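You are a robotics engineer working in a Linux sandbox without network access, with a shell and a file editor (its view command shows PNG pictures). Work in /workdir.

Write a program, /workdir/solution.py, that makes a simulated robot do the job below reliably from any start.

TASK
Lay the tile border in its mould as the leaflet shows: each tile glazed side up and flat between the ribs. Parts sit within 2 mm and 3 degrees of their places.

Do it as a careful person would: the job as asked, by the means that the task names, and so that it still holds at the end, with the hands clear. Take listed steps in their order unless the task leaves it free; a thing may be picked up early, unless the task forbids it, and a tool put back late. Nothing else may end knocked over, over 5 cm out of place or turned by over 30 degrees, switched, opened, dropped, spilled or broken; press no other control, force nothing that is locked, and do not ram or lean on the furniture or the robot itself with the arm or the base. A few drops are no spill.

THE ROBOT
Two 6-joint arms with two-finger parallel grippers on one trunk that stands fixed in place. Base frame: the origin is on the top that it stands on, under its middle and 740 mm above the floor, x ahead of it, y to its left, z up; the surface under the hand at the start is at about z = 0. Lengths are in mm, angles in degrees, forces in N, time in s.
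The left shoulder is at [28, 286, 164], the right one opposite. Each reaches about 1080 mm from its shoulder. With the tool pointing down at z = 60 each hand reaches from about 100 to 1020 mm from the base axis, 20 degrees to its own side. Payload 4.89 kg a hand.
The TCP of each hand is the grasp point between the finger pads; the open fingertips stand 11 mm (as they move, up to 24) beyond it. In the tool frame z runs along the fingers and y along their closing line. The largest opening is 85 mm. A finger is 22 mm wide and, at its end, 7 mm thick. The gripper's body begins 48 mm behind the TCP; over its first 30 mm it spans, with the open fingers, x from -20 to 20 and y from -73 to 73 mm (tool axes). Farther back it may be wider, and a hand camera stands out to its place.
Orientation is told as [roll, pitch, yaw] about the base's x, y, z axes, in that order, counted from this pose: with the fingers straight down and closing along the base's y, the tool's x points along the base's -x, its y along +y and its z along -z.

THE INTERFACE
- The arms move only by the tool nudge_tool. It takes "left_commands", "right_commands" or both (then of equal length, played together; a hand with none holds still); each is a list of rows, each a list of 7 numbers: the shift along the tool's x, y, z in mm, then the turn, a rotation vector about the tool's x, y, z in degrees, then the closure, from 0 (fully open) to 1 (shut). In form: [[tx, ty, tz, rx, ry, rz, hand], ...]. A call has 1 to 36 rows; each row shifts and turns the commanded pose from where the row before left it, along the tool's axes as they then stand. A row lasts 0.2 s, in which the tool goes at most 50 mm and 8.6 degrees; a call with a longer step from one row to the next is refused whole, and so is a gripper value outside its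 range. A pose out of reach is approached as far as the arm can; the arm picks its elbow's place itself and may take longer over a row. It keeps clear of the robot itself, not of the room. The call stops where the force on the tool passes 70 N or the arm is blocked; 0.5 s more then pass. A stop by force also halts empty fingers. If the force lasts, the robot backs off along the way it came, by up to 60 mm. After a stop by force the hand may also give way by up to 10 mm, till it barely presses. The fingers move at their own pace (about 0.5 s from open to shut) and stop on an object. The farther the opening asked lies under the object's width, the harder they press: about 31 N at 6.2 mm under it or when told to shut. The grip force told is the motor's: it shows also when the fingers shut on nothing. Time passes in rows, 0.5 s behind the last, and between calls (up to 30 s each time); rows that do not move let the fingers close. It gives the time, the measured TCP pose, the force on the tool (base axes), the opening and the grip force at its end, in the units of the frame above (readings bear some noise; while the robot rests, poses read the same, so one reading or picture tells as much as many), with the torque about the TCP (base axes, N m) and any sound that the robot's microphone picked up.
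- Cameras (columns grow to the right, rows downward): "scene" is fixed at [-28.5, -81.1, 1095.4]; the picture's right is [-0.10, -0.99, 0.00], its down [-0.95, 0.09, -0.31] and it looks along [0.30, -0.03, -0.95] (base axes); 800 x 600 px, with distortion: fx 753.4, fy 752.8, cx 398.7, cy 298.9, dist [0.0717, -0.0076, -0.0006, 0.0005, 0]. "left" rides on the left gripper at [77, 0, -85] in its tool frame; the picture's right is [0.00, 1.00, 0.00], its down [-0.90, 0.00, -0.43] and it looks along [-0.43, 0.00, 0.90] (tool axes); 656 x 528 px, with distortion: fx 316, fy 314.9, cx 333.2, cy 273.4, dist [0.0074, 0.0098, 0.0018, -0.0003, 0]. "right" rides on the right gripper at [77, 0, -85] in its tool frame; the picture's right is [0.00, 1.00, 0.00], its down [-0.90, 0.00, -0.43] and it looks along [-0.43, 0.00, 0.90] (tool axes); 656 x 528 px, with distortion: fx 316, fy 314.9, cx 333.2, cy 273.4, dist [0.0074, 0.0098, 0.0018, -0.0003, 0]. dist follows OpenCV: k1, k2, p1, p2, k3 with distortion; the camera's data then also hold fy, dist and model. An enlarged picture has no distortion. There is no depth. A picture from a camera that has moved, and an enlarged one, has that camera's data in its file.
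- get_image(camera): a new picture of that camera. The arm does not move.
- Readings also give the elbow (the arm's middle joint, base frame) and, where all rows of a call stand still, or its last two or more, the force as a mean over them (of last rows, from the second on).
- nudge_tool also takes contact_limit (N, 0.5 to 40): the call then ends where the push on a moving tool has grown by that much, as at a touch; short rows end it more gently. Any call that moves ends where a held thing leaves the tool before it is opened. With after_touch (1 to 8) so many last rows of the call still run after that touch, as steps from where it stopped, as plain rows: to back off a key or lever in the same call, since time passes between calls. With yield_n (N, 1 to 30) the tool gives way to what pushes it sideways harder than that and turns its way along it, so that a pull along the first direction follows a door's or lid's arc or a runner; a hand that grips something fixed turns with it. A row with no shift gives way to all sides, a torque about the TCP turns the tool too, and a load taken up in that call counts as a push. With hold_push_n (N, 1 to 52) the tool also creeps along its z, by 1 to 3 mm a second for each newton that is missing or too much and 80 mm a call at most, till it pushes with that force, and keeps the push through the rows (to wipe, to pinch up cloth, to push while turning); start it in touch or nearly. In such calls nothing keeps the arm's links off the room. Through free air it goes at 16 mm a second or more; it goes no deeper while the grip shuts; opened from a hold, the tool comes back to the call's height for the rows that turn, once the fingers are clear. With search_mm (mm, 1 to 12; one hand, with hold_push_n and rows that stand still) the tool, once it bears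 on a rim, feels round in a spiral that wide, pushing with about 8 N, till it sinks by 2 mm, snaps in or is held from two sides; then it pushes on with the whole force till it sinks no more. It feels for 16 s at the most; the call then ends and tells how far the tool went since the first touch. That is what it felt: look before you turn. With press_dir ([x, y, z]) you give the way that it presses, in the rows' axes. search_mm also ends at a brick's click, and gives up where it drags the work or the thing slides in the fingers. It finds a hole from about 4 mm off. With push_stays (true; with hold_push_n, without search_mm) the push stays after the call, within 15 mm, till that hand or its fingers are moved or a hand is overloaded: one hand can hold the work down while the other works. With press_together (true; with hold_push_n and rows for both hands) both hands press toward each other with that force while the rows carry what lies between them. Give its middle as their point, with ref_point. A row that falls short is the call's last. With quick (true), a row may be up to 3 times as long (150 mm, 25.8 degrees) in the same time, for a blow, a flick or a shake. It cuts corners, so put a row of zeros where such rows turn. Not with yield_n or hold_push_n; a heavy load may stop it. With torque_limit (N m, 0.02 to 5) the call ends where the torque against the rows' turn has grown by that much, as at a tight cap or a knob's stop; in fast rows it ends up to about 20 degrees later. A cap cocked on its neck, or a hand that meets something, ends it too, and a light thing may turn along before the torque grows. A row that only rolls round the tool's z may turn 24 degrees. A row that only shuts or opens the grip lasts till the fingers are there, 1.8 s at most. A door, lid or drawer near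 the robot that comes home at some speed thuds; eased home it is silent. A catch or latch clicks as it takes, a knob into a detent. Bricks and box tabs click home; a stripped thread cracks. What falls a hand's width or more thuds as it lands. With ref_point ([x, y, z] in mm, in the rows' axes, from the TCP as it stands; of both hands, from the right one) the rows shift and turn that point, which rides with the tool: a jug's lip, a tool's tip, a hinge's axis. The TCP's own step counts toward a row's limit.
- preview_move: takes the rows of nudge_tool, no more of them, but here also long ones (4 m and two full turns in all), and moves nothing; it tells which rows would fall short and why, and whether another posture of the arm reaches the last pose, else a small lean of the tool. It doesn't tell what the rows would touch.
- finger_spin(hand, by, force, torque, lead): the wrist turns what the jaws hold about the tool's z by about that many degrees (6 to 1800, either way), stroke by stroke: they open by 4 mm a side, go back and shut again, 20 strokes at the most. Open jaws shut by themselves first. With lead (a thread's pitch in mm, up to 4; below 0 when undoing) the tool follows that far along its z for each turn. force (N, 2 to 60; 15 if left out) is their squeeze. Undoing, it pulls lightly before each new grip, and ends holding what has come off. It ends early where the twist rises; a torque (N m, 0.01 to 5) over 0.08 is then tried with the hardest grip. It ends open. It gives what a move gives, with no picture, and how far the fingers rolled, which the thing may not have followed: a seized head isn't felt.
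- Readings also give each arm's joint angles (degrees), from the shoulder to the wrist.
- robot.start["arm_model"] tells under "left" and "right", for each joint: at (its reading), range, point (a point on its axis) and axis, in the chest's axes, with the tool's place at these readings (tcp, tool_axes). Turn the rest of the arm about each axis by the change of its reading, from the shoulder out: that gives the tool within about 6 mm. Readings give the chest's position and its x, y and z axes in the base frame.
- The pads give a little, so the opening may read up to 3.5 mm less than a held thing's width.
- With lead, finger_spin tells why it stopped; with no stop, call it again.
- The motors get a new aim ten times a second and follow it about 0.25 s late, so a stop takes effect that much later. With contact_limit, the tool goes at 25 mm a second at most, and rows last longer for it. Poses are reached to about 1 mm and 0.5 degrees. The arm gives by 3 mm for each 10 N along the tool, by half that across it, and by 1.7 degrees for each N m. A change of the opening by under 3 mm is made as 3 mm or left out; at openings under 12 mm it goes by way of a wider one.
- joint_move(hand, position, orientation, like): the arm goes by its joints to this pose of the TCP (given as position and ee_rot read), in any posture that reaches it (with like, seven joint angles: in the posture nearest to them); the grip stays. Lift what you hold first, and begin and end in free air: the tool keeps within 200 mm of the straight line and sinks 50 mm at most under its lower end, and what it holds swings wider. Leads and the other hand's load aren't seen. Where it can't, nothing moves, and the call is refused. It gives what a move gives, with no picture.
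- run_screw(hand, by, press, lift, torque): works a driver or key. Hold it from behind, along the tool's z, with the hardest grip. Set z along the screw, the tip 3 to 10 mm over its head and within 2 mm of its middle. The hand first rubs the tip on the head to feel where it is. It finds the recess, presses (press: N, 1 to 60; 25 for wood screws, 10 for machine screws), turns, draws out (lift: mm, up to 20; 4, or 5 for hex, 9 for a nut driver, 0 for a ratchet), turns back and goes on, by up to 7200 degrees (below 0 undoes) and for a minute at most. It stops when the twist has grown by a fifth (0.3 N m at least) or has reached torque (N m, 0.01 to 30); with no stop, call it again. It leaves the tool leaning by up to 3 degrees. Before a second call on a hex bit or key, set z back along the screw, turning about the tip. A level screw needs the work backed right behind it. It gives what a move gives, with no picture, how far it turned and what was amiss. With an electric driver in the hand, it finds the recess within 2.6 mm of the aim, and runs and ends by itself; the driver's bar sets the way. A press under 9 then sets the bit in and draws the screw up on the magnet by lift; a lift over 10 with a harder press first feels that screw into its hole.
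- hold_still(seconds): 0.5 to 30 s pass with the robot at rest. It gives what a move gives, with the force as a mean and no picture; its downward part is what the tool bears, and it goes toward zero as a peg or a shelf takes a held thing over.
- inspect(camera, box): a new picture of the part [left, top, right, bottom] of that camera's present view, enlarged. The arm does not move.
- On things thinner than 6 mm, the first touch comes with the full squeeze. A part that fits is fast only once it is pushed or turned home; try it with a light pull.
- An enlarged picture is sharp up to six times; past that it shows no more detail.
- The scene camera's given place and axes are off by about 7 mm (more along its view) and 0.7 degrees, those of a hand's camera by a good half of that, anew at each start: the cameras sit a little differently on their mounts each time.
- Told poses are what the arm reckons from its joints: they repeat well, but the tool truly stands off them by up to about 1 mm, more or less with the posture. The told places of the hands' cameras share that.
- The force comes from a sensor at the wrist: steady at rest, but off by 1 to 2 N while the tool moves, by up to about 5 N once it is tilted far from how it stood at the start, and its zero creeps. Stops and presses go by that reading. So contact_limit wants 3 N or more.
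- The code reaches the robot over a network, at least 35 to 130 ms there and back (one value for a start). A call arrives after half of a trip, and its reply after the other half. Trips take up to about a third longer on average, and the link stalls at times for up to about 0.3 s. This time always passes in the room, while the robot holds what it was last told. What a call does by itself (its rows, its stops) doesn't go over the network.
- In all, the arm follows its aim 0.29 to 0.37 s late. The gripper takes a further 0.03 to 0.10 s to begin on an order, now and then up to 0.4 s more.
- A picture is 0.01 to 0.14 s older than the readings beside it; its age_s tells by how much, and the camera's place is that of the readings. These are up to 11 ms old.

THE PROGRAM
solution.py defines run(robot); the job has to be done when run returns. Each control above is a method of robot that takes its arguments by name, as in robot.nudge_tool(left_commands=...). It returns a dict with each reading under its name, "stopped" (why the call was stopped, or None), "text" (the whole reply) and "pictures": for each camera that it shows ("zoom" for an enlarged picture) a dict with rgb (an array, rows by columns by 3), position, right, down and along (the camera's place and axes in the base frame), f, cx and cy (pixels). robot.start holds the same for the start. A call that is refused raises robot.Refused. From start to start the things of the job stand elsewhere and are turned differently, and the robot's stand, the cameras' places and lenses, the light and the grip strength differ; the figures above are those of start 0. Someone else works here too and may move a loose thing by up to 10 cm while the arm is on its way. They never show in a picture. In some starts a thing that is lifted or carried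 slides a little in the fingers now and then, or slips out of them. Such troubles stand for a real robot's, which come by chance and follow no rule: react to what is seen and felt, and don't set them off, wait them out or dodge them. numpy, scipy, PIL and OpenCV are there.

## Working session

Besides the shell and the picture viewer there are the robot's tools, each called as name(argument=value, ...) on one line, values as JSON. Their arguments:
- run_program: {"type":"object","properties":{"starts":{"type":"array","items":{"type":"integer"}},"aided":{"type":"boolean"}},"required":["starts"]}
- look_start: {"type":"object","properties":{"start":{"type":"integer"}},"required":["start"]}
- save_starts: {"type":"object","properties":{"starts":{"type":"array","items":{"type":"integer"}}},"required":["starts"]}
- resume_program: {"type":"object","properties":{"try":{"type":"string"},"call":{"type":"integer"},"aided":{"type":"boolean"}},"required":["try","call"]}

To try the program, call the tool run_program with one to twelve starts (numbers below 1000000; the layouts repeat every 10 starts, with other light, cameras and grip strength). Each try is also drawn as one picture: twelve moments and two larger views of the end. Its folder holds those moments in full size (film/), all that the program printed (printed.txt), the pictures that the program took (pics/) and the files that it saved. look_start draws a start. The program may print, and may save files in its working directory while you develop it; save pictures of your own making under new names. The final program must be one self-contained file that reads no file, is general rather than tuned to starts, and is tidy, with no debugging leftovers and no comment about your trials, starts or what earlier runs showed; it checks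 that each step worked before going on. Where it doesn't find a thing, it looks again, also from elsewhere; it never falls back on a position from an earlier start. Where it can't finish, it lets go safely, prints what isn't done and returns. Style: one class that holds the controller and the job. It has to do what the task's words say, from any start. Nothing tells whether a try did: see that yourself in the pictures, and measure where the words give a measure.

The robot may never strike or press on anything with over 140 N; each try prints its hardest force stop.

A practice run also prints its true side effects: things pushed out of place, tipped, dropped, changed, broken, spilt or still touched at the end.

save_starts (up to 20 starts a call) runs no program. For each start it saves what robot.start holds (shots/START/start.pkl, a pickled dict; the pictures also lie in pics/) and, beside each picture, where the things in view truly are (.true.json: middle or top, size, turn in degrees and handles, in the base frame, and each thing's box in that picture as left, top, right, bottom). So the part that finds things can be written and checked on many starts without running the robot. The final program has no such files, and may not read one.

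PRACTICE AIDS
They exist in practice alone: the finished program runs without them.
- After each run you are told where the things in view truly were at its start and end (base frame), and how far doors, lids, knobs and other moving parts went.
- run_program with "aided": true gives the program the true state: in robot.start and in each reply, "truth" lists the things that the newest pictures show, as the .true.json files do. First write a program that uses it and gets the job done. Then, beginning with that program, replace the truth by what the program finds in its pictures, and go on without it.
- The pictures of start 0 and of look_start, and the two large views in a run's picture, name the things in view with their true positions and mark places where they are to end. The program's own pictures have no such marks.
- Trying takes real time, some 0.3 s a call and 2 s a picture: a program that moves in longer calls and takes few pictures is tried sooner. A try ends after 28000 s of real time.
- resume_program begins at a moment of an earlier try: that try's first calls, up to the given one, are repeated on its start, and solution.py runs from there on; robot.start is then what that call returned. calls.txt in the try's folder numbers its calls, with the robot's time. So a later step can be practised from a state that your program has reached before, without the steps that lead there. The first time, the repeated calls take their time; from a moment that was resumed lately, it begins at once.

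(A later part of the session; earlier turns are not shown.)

View /workdir/my/s18.png

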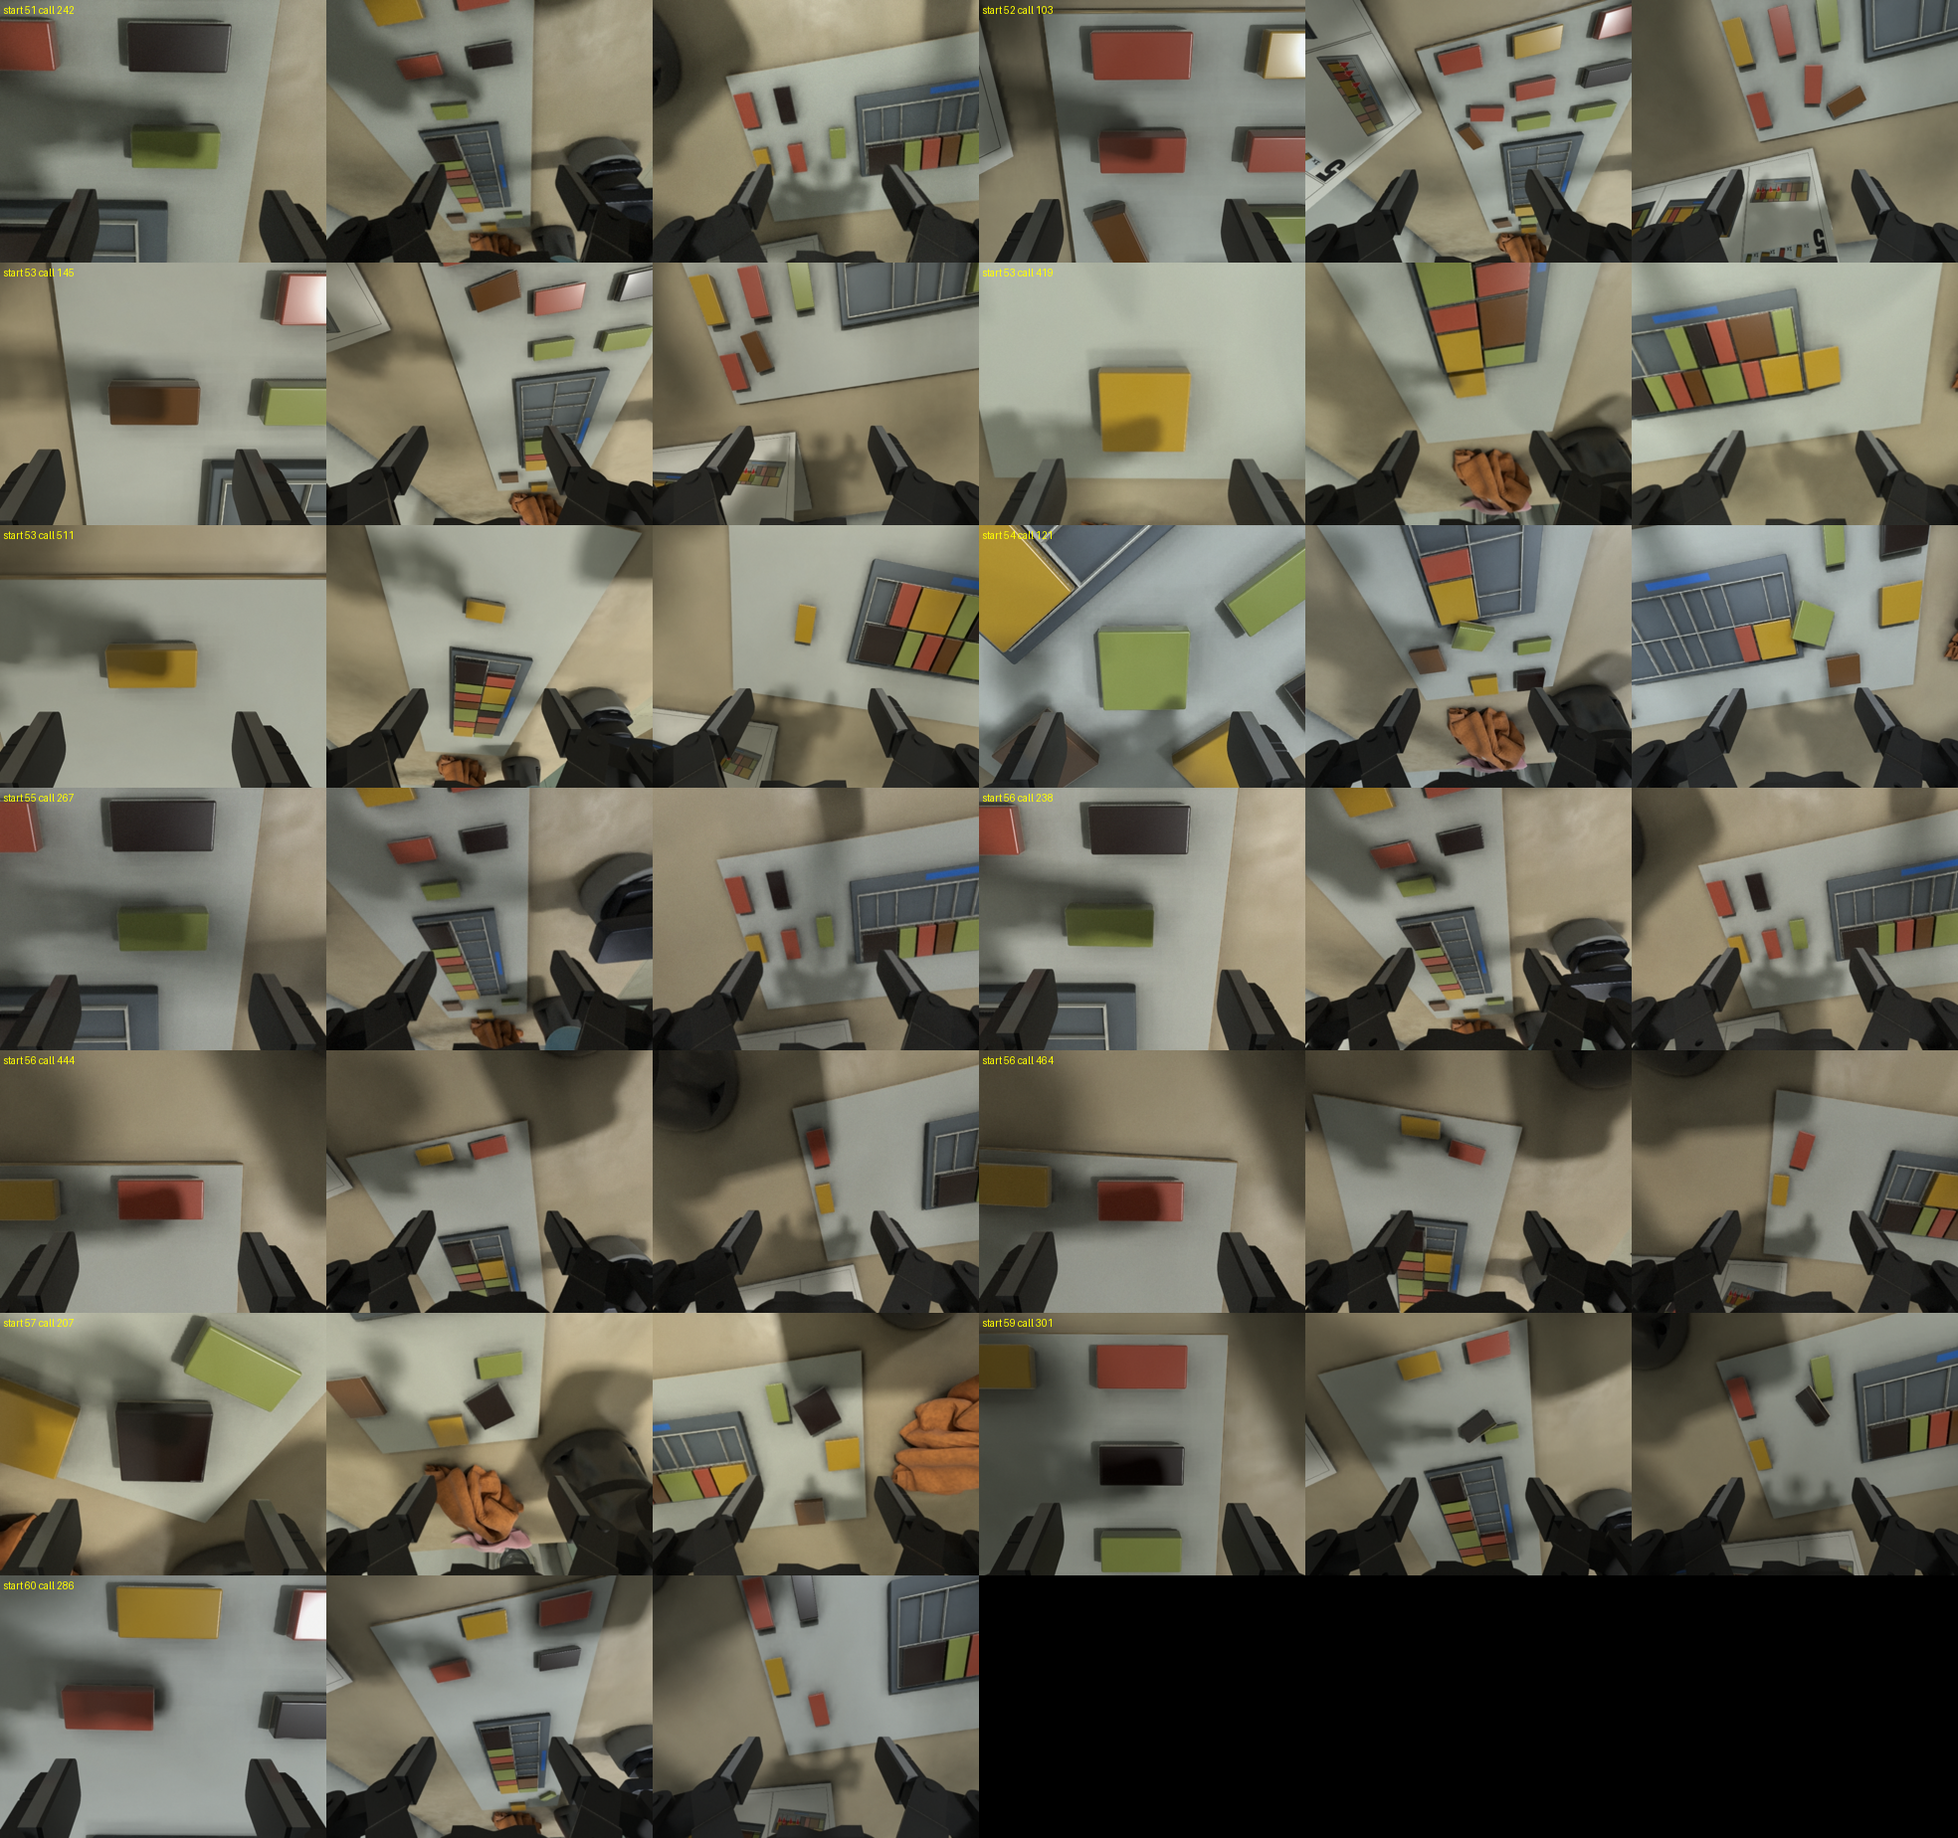

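```bash
cd /workdir && sed -n 288,312p runs/018_start59/calls.txt; cat final.py dev/suffix.py > solution.py
```

```text
288 389.3 s preview_move
289 389.8 s preview_move
290 390.0 s preview_move
291 392.5 s nudge_tool
292 392.7 s inspect
293 393.8 s nudge_tool
294 395.8 s nudge_tool
295 396.9 s nudge_tool
296 398.7 s nudge_tool
297 400.7 s nudge_tool
298 400.9 s preview_move
299 403.4 s nudge_tool
300 404.8 s nudge_tool
301 404.9 s preview_move
302 405.0 s preview_move
303 406.0 s nudge_tool
304 407.1 s nudge_tool
305 407.3 s get_image
306 407.6 s preview_move
307 410.7 s nudge_tool
308 410.9 s get_image
309 411.1 s preview_move
310 414.9 s nudge_tool
311 415.1 s get_image
312 419.4 s preview_move
```

run_program(starts=[59])

```text
start 59: the program ran to its end; ended at 673 s after 500 calls; force stops 0; side effects: none; picture: runs/019_start59/film.png
truly, at the start (base frame, mm): mosaic mould middle [251.0, -21.0, 16.0], turned -88.0 degrees; square yellow tile middle [341.0, 258.0, 15.0], turned -88.0 degrees; narrow red tile middle [276.0, -255.0, 15.0], turned -88.0 degrees; square green tile middle [259.0, 175.0, 15.0], turned -88.0 degrees; narrow brown tile middle [359.0, -197.0, 15.0], turned -88.0 degrees; narrow red tile middle [193.0, -313.0, 15.0], turned -88.0 degrees; narrow green tile middle [189.0, -203.0, 15.0], turned -88.0 degrees; square black tile middle [171.0, 251.0, 15.0], turned -88.0 degrees; narrow green tile middle [163.0, 159.0, 15.0], turned 62.0 degrees; square brown tile middle [358.0, 183.0, 15.0], turned -125.0 degrees; narrow red tile middle [363.0, -307.0, 15.0], turned -88.0 degrees; narrow black tile middle [191.0, -258.0, 15.0], turned -88.0 degrees; narrow green tile middle [274.0, -200.0, 15.0], turned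 -88.0 degrees; square yellow tile middle [256.0, 255.0, 15.0], turned -88.0 degrees; narrow red tile middle [361.0, -252.0, 15.0], turned -88.0 degrees; narrow yellow tile middle [278.0, -310.0, 15.0], turned -88.0 degrees
truly, at the end (base frame, mm): mosaic mould middle [251.0, -21.0, 16.0], turned -88.0 degrees; square yellow tile middle [280.0, 84.0, 25.0], turned -88.0 degrees; narrow red tile middle [229.0, 17.0, 25.0], turned -87.0 degrees; square green tile middle [282.0, 7.0, 25.0], turned -88.0 degrees; narrow brown tile middle [284.0, -32.0, 25.0], turned -88.0 degrees; narrow red tile middle [234.0, -112.0, 25.0], turned -87.0 degrees; narrow green tile middle [232.0, -35.0, 25.0], turned 92.0 degrees; square black tile middle [287.0, -123.0, 25.0], turned -88.0 degrees; narrow green tile middle [227.0, 95.0, 25.0], turned 93.0 degrees; square brown tile middle [228.0, 56.0, 25.0], turned -88.0 degrees; narrow red tile middle [285.0, -58.0, 25.0], turned -88.0 degrees; narrow black tile middle [231.0, -8.0, 25.0], turned -88.0 degrees; narrow green tile middle [286.0, -84.0, 25.0], turned -88.0 degrees; square yellow tile middle [233.0, -73.0, 25.0], turned -88.0 degrees; narrow red tile middle [281.0, 46.0, 25.0], turned -88.0 degrees; narrow yellow tile middle [235.0, -139.0, 25.0], turned -87.0 degrees
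scans 4 seats 15 shifts 6 lost 2 real 1375 cpu 45
```

```bash
cd /workdir && cp final.py solution.py; grep -n "try_cell cell(black,-13\|carry False" runs/019_start59/trace.txt; n=$(grep -n "try_cell cell(black,-13" runs/019_start59/trace.txt | head -1 | cut -d: -f1); sed -n "$n,$((n+75))p" runs/019_start59/trace.txt | cut -c1-190
```

```text
306:< carry False
449:> try_cell cell(black,-13.0,-26.0) 0 t 424.9
468:> try_cell cell(black,-13.0,-26.0) 1 t 442.1
669:< carry False
> try_cell cell(black,-13.0,-26.0) 0 t 424.9
> shift black23 [ 191.9 -257.4   15. ] yaw 92.0 tilt 0.0 e0.53 c0.81 t 424.9
> pick right black23 [ 191.9 -257.4   15. ] yaw 92.0 tilt 0.0 e0.53 c0.81 grip(w49.0 d3 op66.0 sqFalse) t 424.9
   mv r [ 191.4 -243.5   90.2   -0.    15.    92. ] err [-0.1  0.1 -0.2 -0.2 -0.2  0. ] op 66.5 F [0.6, 0.5, 0.9]  
   pic 55
   fit black23 [ 191.6 -257.5   15. ] yaw 92.4 tilt 0.0 e0.68 c0.95 d [-0.2 -0.1  0. ]
   mv r [ 191.4 -250.9   63.1    0.    15.    92.4] err [ 0.1  0.1 -0.1 -0.1 -0.1  0.1] op 66.5 F [0.7, 0.0, 1.0]  
   mv r [ 191.6 -256.5   41.9    0.    15.    92.4] err [-0.  -0.2 -0.7  0.1  0.3  0.2] op 66.5 F [0.7, 0.0, 0.5] [4] 
   mv r [ 191.7 -258.6   34.1    0.    15.    92.4] err [ 0.  -0.4 -0.1 -0.1 -0.1  0.1] op 66.5 F [0.8, -0.3, 0.8] [4] 
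   mv r [ 191.7 -258.8   34.1   -0.    15.    92.5] err [ 0.  -0.1  0.1 -0.1 -0.1  0. ] op 48.8 F [0.5, -1.1, 0.7]  
< pick [-6.3  0.  18.2]
> set_down right black23 [ 191.6 -257.5   15. ] yaw 92.4 tilt 0.0 e0.53 c0.81 grip(w49.0 d3 op66.0 sqFalse) [ 272.5 -226.    34.1   -0.    15.    92. ] black23 [ 272.5 -224.9   15. ] yaw 92.
   mv r [ 272.5 -226.    68.1   -0.    15.    92. ] err [ 0.3 -0.1 -0.  -0.1 -0.1 -0.1] op 48.8 F [0.1, 0.0, -1.2]  
< carry True
   mv r [ 272.5 -226.    22.1   -0.    15.    92. ] err [ 0.2 -0.1 12.2 -0.1 -0.1 -0.1] op 48.8 F [1.2, -0.1, 1.0] [4] : the force on the tool changed by as much as
   mv r [ 272.7 -226.1   34.3   -0.1   14.9   91.9] err [ 0.  -0.1 -0.1  0.   0.   0. ] op 66.0 F [0.9, -0.5, 0.4]  
   mv r [ 272.1 -211.2   90.3   -0.1   14.9   91.9] err [ 0.3  0.4  0.2 -0.1  0.   0.1] op 66.0 F [0.2, -0.6, 0.2]  
< shift True
# call 320
> try_cell cell(black,-13.0,-26.0) 1 t 442.1
> lay right black23 [ 272.5 -224.9   15. ] yaw 92.0 tilt 0.0 grip(w49.0 d3 op66.0 sqTrue) cell(black,-13.0,-26.0) 92.23 t 442.1
> pick right black23 [ 272.5 -224.9   15. ] yaw 92.0 tilt 0.0 grip(w49.0 d3 op66.0 sqTrue) t 442.1
   mv r [ 272.5 -224.9   91.2    0.     0.    92. ] err [ 0.   0.1 -0.3  0.3  0.2  0. ] op 66.0 F [0.3, 0.8, 0.1]  
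   pic 56
   fit black23 [ 273.5 -224.9   15. ] yaw 93.0 tilt 0.0 e0.55 c0.88 d [1. 0. 0.]
   mv r [ 273.5 -224.9   63.2    0.     0.    93. ] err [-0.3  0.3  0.2  0.3  0.3  0.2] op 66.0 F [-0.3, 0.2, 1.1]  
   mv r [ 273.5 -224.9   41.2    0.     0.    93. ] err [-0.5  0.5  0.   0.1 -0.2 -0.4] op 66.0 F [0.1, 0.5, 0.6] [4] 
   mv r [ 273.5 -224.9   33.2    0.     0.    93. ] err [ 0.5  0.  -0.1  0.  -0.2  0.1] op 66.0 F [0.3, 0.6, 0.3] [4] 
   mv r [ 273.7 -224.9   33.2    0.    -0.1   93. ] err [ 0.3  0.   0.1  0.1 -0.1  0.1] op 49.2 F [-0.6, -0.2, 1.2]  
< pick [ 0.1  0.  18.3]
   mv r [230.9  -7.4  67.3   0.    0.   92.2] err [-0.3  0.6 -1.4  0.   0.3 -0.1] op 49.2 F [0.0, 0.0, 0.4]  
< carry True
   pic 57
   fit black23 [230.5  -8.6  49.2] yaw 92.1 tilt 0.3 e0.51 c0.68 d [-0.2 -1.6  5.6]
< see_held black23 [231.3  -6.9  47. ] yaw 92.1 tilt 0.3
   mould fit([257.4 -19.1  19.  -87.8] 1.00 n33) d [-0.1  0.2  0.   0. ]
   mv r [230.2  -7.   54.3   0.    0.   92.2] err [ 0.8 -0.1 -0.3  0.   0.2 -0.1] op 49.2 F [-0.2, 0.2, 0.3] [4] 
   mv r [230.2  -7.   41.3   0.    0.   92.2] err [ 0.7 -0.3 11.   0.   0.2 -0.1] op 49.2 F [-0.2, 0.5, 1.1] [4]  the force on the tool changed by as much as 
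   mv r [230.9  -7.3  52.3   0.    0.2  92.1] err [0. 0. 0. 0. 0. 0.] op 57.3 F [0.3, 0.6, 0.5]  
> seat right cell(black,-13.0,-26.0) black23 [230.9  -7.1  25. ] yaw -87.8 tilt 0.0 92.25 t 457.1
   mv r [230.9  -7.1  62.9   0.    0.   92.2] err [ 0.2  0.1  0.3 -0.1  0.1  0.3] op 57.3 F [-0.1, 0.2, 0.7]  
   mv r [231.   -7.1  63.   -0.    0.   92.3] err [ 0.1  0.1  0.2 -0.1  0.1  0.3] op 23.9 F [0.3, 0.3, 0.7]  
   mv r [230.9  -7.1  49.9   0.    0.   92.2] err [ 0.3  0.2  5.3 -0.1  0.   0.3] op 23.9 F [0.4, 0.8, 1.8] [4]  the force on the tool changed by as much as 
   mv r [231.2  -6.9  55.2  -0.1   0.   92.5] err [-0.4  0.   0.  -0.1  0.   0. ] op 23.9 F [0.9, -0.7, 4.2] [6] 
< touch 31.30
   mv r [231.   -6.9  65.2  -0.1   0.   92.5] err [-0.3  0.1 -1.7 -0.1  0.   0. ] op 24.4 F [0.5, 0.2, -0.3]  
   mv r [230.9  -7.1  95.    0.    0.   92.2] err [-0.3 -0.6 -0.3  0.2 -0.3 -0.1] op 66.0 F [-0.2, 0.9, 0.2]  
   pic 58
# call 340
> try_cell cell(green,13.0,-26.0) 0 t 464.9
> shift green23 [ 190.  -202.4   15. ] yaw -87.5 tilt 0.0 e0.62 c0.92 t 464.9
> pick right green23 [ 190.  -202.4   15. ] yaw -87.5 tilt 0.0 e0.62 c0.92 grip(w23.0 d3 op40.0 sqFalse) t 464.9
   mv r [ 190.  -202.4   93.9    0.     0.     2.5] err [-0.4 -0.2 -0.9  0.1 -0.2 -0.1] op 40.0 F [0.7, 0.6, 1.4]  
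   pic 59
   fit green23 [ 189.6 -202.2   15. ] yaw -87.6 tilt 0.0 e0.64 c0.97 d [-0.4  0.1  0. ]
   mv r [ 189.6 -202.2   65.9    0.     0.     2.4] err [-0.9 -0.3  0.2  0.  -0.1 -0. ] op 40.0 F [0.6, 0.4, -0.1]  
   mv r [ 189.6 -202.2   43.9    0.     0.     2.4] err [ 0.   0.1 -0.4  0.  -0.2 -0. ] op 40.0 F [0.1, 1.3, 0.6] [4] 
   mv r [ 189.6 -202.2   35.9    0.     0.     2.4] err [-0.1  0.   0.   0.2  0.3 -0. ] op 40.0 F [0.4, 0.5, 1.3] [4] 
   mv r [ 189.6 -202.2   35.9    0.1    0.1    2.4] err [-0.1  0.   0.1  0.1  0.2 -0. ] op 22.8 F [0.4, 0.3, 1.0]  
< pick [-0.2 -0.  21. ]
> set_down right green23 [ 189.6 -202.2   15. ] yaw -87.6 tilt 0.0 e0.62 c0.92 grip(w23.0 d3 op40.0 sqFalse) [ 255.9 -209.5   35.9    0.     0.    47.5] green23 [ 255.9 -209.5   15. ] yaw -4
   mv r [ 255.9 -209.5   69.9    0.     0.    47.5] err [ 0.6 -0.2 -0.3 -0.1 -0.1 -0.3] op 22.8 F [-0.8, 0.4, 0.8]  
< carry True
   mv r [ 255.9 -209.5   23.9    0.     0.    47.5] err [ 1.1  0.1 12.2 -0.1  0.  -0.3] op 22.8 F [0.0, 0.4, 2.4] [4] : the force on the tool changed by as much as
   mv r [ 257.  -209.4   36.1   -0.1    0.    47.2] err [-1.3  0.5 -0.1  0.   0.   0. ] op 40.5 F [0.0, 0.5, 1.1]  
   mv r [ 256.  -209.1   94.1   -0.1    0.    47.2] err [-0.2 -0.5  0.3  0.  -0.1  0. ] op 40.5 F [0.4, 0.5, 0.4]  
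< shift True
# call 357
> try_cell cell(green,13.0,-26.0) 1 t 484.0
> lay right green23 [ 255.9 -209.5   15. ] yaw -42.5 tilt 0.0 grip(w49.0 d3 op66.0 sqTrue) cell(green,13.0,-26.0) 92.25 t 484.0
> pick right green23 [ 255.9 -209.5   15. ] yaw -42.5 tilt 0.0 grip(w49.0 d3 op66.0 sqTrue) t 484.0
   mv r [ 255.9 -209.5   91.2    0.     0.   -42.5] err [-0.4 -0.2  0.3 -0.2  0.   0.4] op 66.0 F [0.8, 0.5, -0.4]  
   pic 60
   fit green23 [ 256.9 -208.7   15. ] yaw -42.5 tilt 0.0 e0.58 c0.93 d [1.  0.9 0. ]
   mv r [ 256.9 -208.7   63.2    0.     0.   -42.5] err [-0.2 -0.  -0.6 -0.3  0.   0.5] op 66.0 F [0.0, 1.1, 0.1]  
   mv r [ 256.9 -208.7   41.2    0.     0.   -42.5] err [ 0.1  0.2  0.  -0.1  0.  -0. ] op 66.0 F [-0.3, 0.5, 0.5] [4] 
```

```bash
cd /workdir && cat > solution.py <<'E'
def run(robot):
    s = robot.start
    print(s['stopped'], s['right_position'], s['right_ee_rot'], s['right_opening'], s['right_contact_force'])
    print(s['text'][:900])
E
```

```text
(no output)
```

resume_program(try="018_start59", call=297)

```text
start 59: the program ran to its end; ended at 401 s after 0 calls; force stops 0; side effects: none; picture: runs/020_start59/film.png
truly, at the start (base frame, mm): mosaic mould middle [251.0, -21.0, 16.0], turned -88.0 degrees; square yellow tile middle [341.0, 258.0, 15.0], turned -88.0 degrees; narrow red tile middle [276.0, -255.0, 15.0], turned -88.0 degrees; square green tile middle [259.0, 175.0, 15.0], turned -88.0 degrees; narrow brown tile middle [359.0, -197.0, 15.0], turned -88.0 degrees; narrow red tile middle [193.0, -313.0, 15.0], turned -88.0 degrees; narrow green tile middle [189.0, -203.0, 15.0], turned -88.0 degrees; square black tile middle [171.0, 251.0, 15.0], turned -88.0 degrees; narrow green tile middle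 [163.0, 159.0, 15.0], turned 62.0 degrees; square brown tile middle [358.0, 183.0, 15.0], turned -125.0 degrees; narrow red tile middle [363.0, -307.0, 15.0], turned -88.0 degrees; narrow black tile middle [191.0, -258.0, 15.0], turned -88.0 degrees; narrow green tile middle [274.0, -200.0, 15.0], turned -88.0 degrees; square yellow tile middle [256.0, 255.0, 15.0], turned -88.0 degrees; narrow red tile middle [361.0, -252.0, 15.0], turned -88.0 degrees; narrow yellow tile middle [278.0, -310.0, 15.0], turned -88.0 degrees
truly, at the end (base frame, mm): mosaic mould middle [251.0, -21.0, 16.0], turned -88.0 degrees; square yellow tile middle [279.0, 85.0, 25.0], turned -88.0 degrees; narrow red tile middle [230.0, 17.0, 25.0], turned -88.0 degrees; square green tile middle [282.0, 7.0, 25.0], turned -88.0 degrees; narrow red tile middle [193.0, -313.0, 15.0], turned -88.0 degrees; narrow green tile middle [189.0, -203.0, 15.0], turned -88.0 degrees; square black tile middle [287.0, -123.0, 25.0], turned -88.0 degrees; narrow green tile middle [227.0, 96.0, 25.0], turned 92.0 degrees; square brown tile middle [228.0, 57.0, 25.0], turned -88.0 degrees; narrow black tile middle [221.0, -221.0, 21.0], turned -63.0 degrees; narrow red tile middle [280.0, 45.0, 25.0], turned -88.0 degrees; narrow yellow tile middle [278.0, -310.0, 15.0], turned -88.0 degrees; white work board middle [267.0, -20.0, 5.0], turned -88.0 degrees; leaflet middle [561.0, -394.0, 133.0], turned -93.0 degrees; orange t-shirt middle [286.0, 423.0, 31.0], its own corners (two of the hem, then the upper outer ends) [[254.0, 412.0, 9.0], [280.0, 405.0, 1.0], [344.0, 337.0, 1.0], [259.0, 523.0, 2.0]], the middle of its top edge [330.0, 440.0, 2.0], 22% lying open
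stopped in row 6 (right hand): the held thing left the tool; the commanded pose is now the measured one [266.6, -224.0, 68.4] [-0.1, 15.2, 92.0] 41.2 [-0.2, -0.4, -0.3]
time_s: 400.7
left_position: [399.0, 330.1, 330.4]
left_ee_rot: [0.1, -0.1, 0.2]
left_contact_force: [-0.3, 0.0, 0.8]
left_moment: [0.02, -0.05, 0.0]
left_opening: 66.0
left_grip_force: 0.1
left_joint angles: [-7.6, -23.2, 0.0, 110.7, 87.5, 90.0, -7.4]
left_elbow: [-104.9, 390.9, 555.0]
right_position: [266.6, -224.0, 68.4]
right_ee_rot: [-0.1, 15.2, 92.0]
right_contact_force: [-0.2, -0.4, -0.3]
right_moment: [-0.01, -0.02, 0.04]
right_opening: 41.2
right_grip_force: 0.1
right_joint angles: [27.9, -11.6, 0.0, 144.5, 126.2, 103.7, -63.4]
right_elbow: [-19.1, -453.8, 580.0]
right joints allow a turn about the tool's z of: [230.0, -110.0]
chest position: [-0.0, -0.1, 164.2]
chest axes: [[1.0, 0.0001, 0.0], [-0.0001, 1.0, 0.0], [0.0, 0.0, 1.0]]
stopped in row 6 (right hand): the held thing left the tool; the commanded pose is now the measured one
```

resume_program(try="018_start59", call=300)

```text
start 59: the program ran to its end; ended at 405 s after 0 calls; force stops 0; side effects: none; picture: runs/021_start59/film.png
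truly, at the start (base frame, mm): mosaic mould middle [251.0, -21.0, 16.0], turned -88.0 degrees; square yellow tile middle [341.0, 258.0, 15.0], turned -88.0 degrees; narrow red tile middle [276.0, -255.0, 15.0], turned -88.0 degrees; square green tile middle [259.0, 175.0, 15.0], turned -88.0 degrees; narrow brown tile middle [359.0, -197.0, 15.0], turned -88.0 degrees; narrow red tile middle [193.0, -313.0, 15.0], turned -88.0 degrees; narrow green tile middle [189.0, -203.0, 15.0], turned -88.0 degrees; square black tile middle [171.0, 251.0, 15.0], turned -88.0 degrees; narrow green tile middle [163.0, 159.0, 15.0], turned 62.0 degrees; square brown tile middle [358.0, 183.0, 15.0], turned -125.0 degrees; narrow red tile middle [363.0, -307.0, 15.0], turned -88.0 degrees; narrow black tile middle [191.0, -258.0, 15.0], turned -88.0 degrees; narrow green tile middle [274.0, -200.0, 15.0], turned -88.0 degrees; square yellow tile middle [256.0, 255.0, 15.0], turned -88.0 degrees; narrow red tile middle [361.0, -252.0, 15.0], turned -88.0 degrees; narrow yellow tile middle [278.0, -310.0, 15.0], turned -88.0 degrees
truly, at the end (base frame, mm): mosaic mould middle [251.0, -21.0, 16.0], turned -88.0 degrees; square yellow tile middle [279.0, 85.0, 25.0], turned -88.0 degrees; narrow red tile middle [230.0, 17.0, 25.0], turned -88.0 degrees; square green tile middle [282.0, 7.0, 25.0], turned -88.0 degrees; narrow brown tile middle [284.0, -32.0, 25.0], turned -88.0 degrees; narrow red tile middle [193.0, -313.0, 15.0], turned -88.0 degrees; narrow green tile middle [189.0, -203.0, 15.0], turned -88.0 degrees; square black tile middle [287.0, -123.0, 25.0], turned -88.0 degrees; narrow green tile middle [227.0, 96.0, 25.0], turned 92.0 degrees; square brown tile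 middle [228.0, 57.0, 25.0], turned -88.0 degrees; narrow red tile middle [284.0, -58.0, 25.0], turned -88.0 degrees; narrow black tile middle [221.0, -221.0, 21.0], turned -63.0 degrees; narrow green tile middle [285.0, -84.0, 25.0], turned -88.0 degrees; square yellow tile middle [256.0, 255.0, 15.0], turned -88.0 degrees; narrow red tile middle [280.0, 45.0, 25.0], turned -88.0 degrees; narrow yellow tile middle [278.0, -310.0, 15.0], turned -88.0 degrees
None [229.9, -240.6, 152.2] [0.0, -14.8, 79.2] 85.1 [0.2, 1.7, 0.8]
time_s: 404.8
left_position: [399.0, 330.1, 330.4]
left_ee_rot: [0.1, -0.1, 0.2]
left_contact_force: [-0.2, 0.3, 1.1]
left_moment: [-0.03, -0.02, 0.0]
left_opening: 66.0
left_grip_force: 0.1
left_joint angles: [-7.6, -23.2, 0.0, 110.7, 87.5, 90.0, -7.4]
left_elbow: [-104.9, 390.9, 555.0]
right_position: [229.9, -240.6, 152.2]
right_ee_rot: [0.0, -14.8, 79.2]
right_contact_force: [0.2, 1.7, 0.8]
right_moment: [-0.25, 0.05, -0.04]
right_opening: 85.1
right_grip_force: 0.1
right_joint angles: [-5.9, -54.4, 0.0, 148.4, 95.3, 75.2, -84.9]
right_elbow: [-283.1, -377.8, 411.0]
right hand out of reach, approached as far as the arm can: row 3 (row 3: the arm would meet the robot's body; short by 7.0 mm and 0.0 degrees)
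right joints allow a turn about the tool's z of: [120.0, 0.0]
chest position: [-0.0, -0.1, 164.2]
chest axes: [[1.0, 0.0, 0.0], [0.0, 1.0, 0.0], [0.0, 0.0, 1.0]]
stops so far: 1
```

```bash
cd /workdir && cp final.py solution.py; cmp solution.py runs/018_start50/solution.py && echo "solution.py is the tested file"; for d in $(ls -d runs/02*); do echo "== $d"; cat $d/printed.txt; done
```

```text
solution.py is the tested file
== runs/020_start59
stopped in row 6 (right hand): the held thing left the tool; the commanded pose is now the measured one [266.6, -224.0, 68.4] [-0.1, 15.2, 92.0] 41.2 [-0.2, -0.4, -0.3]
time_s: 400.7
left_position: [399.0, 330.1, 330.4]
left_ee_rot: [0.1, -0.1, 0.2]
left_contact_force: [-0.3, 0.0, 0.8]
left_moment: [0.02, -0.05, 0.0]
left_opening: 66.0
left_grip_force: 0.1
left_joint angles: [-7.6, -23.2, 0.0, 110.7, 87.5, 90.0, -7.4]
left_elbow: [-104.9, 390.9, 555.0]
right_position: [266.6, -224.0, 68.4]
right_ee_rot: [-0.1, 15.2, 92.0]
right_contact_force: [-0.2, -0.4, -0.3]
right_moment: [-0.01, -0.02, 0.04]
right_opening: 41.2
right_grip_force: 0.1
right_joint angles: [27.9, -11.6, 0.0, 144.5, 126.2, 103.7, -63.4]
right_elbow: [-19.1, -453.8, 580.0]
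right joints allow a turn about the tool's z of: [230.0, -110.0]
chest position: [-0.0, -0.1, 164.2]
chest axes: [[1.0, 0.0001, 0.0], [-0.0001, 1.0, 0.0], [0.0, 0.0, 1.0]]
stopped in row 6 (right hand): the held thing left the tool; the commanded pose is now the measured one
== runs/021_start59
None [229.9, -240.6, 152.2] [0.0, -14.8, 79.2] 85.1 [0.2, 1.7, 0.8]
time_s: 404.8
left_position: [399.0, 330.1, 330.4]
left_ee_rot: [0.1, -0.1, 0.2]
left_contact_force: [-0.2, 0.3, 1.1]
left_moment: [-0.03, -0.02, 0.0]
left_opening: 66.0
left_grip_force: 0.1
left_joint angles: [-7.6, -23.2, 0.0, 110.7, 87.5, 90.0, -7.4]
left_elbow: [-104.9, 390.9, 555.0]
right_position: [229.9, -240.6, 152.2]
right_ee_rot: [0.0, -14.8, 79.2]
right_contact_force: [0.2, 1.7, 0.8]
right_moment: [-0.25, 0.05, -0.04]
right_opening: 85.1
right_grip_force: 0.1
right_joint angles: [-5.9, -54.4, 0.0, 148.4, 95.3, 75.2, -84.9]
right_elbow: [-283.1, -377.8, 411.0]
right hand out of reach, approached as far as the arm can: row 3 (row 3: the arm would meet the robot's body; short by 7.0 mm and 0.0 degrees)
right joints allow a turn about the tool's z of: [120.0, 0.0]
chest position: [-0.0, -0.1, 164.2]
chest axes: [[1.0, 0.0, 0.0], [0.0, 1.0, 0.0], [0.0, 0.0, 1.0]]
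stops so far: 1
```

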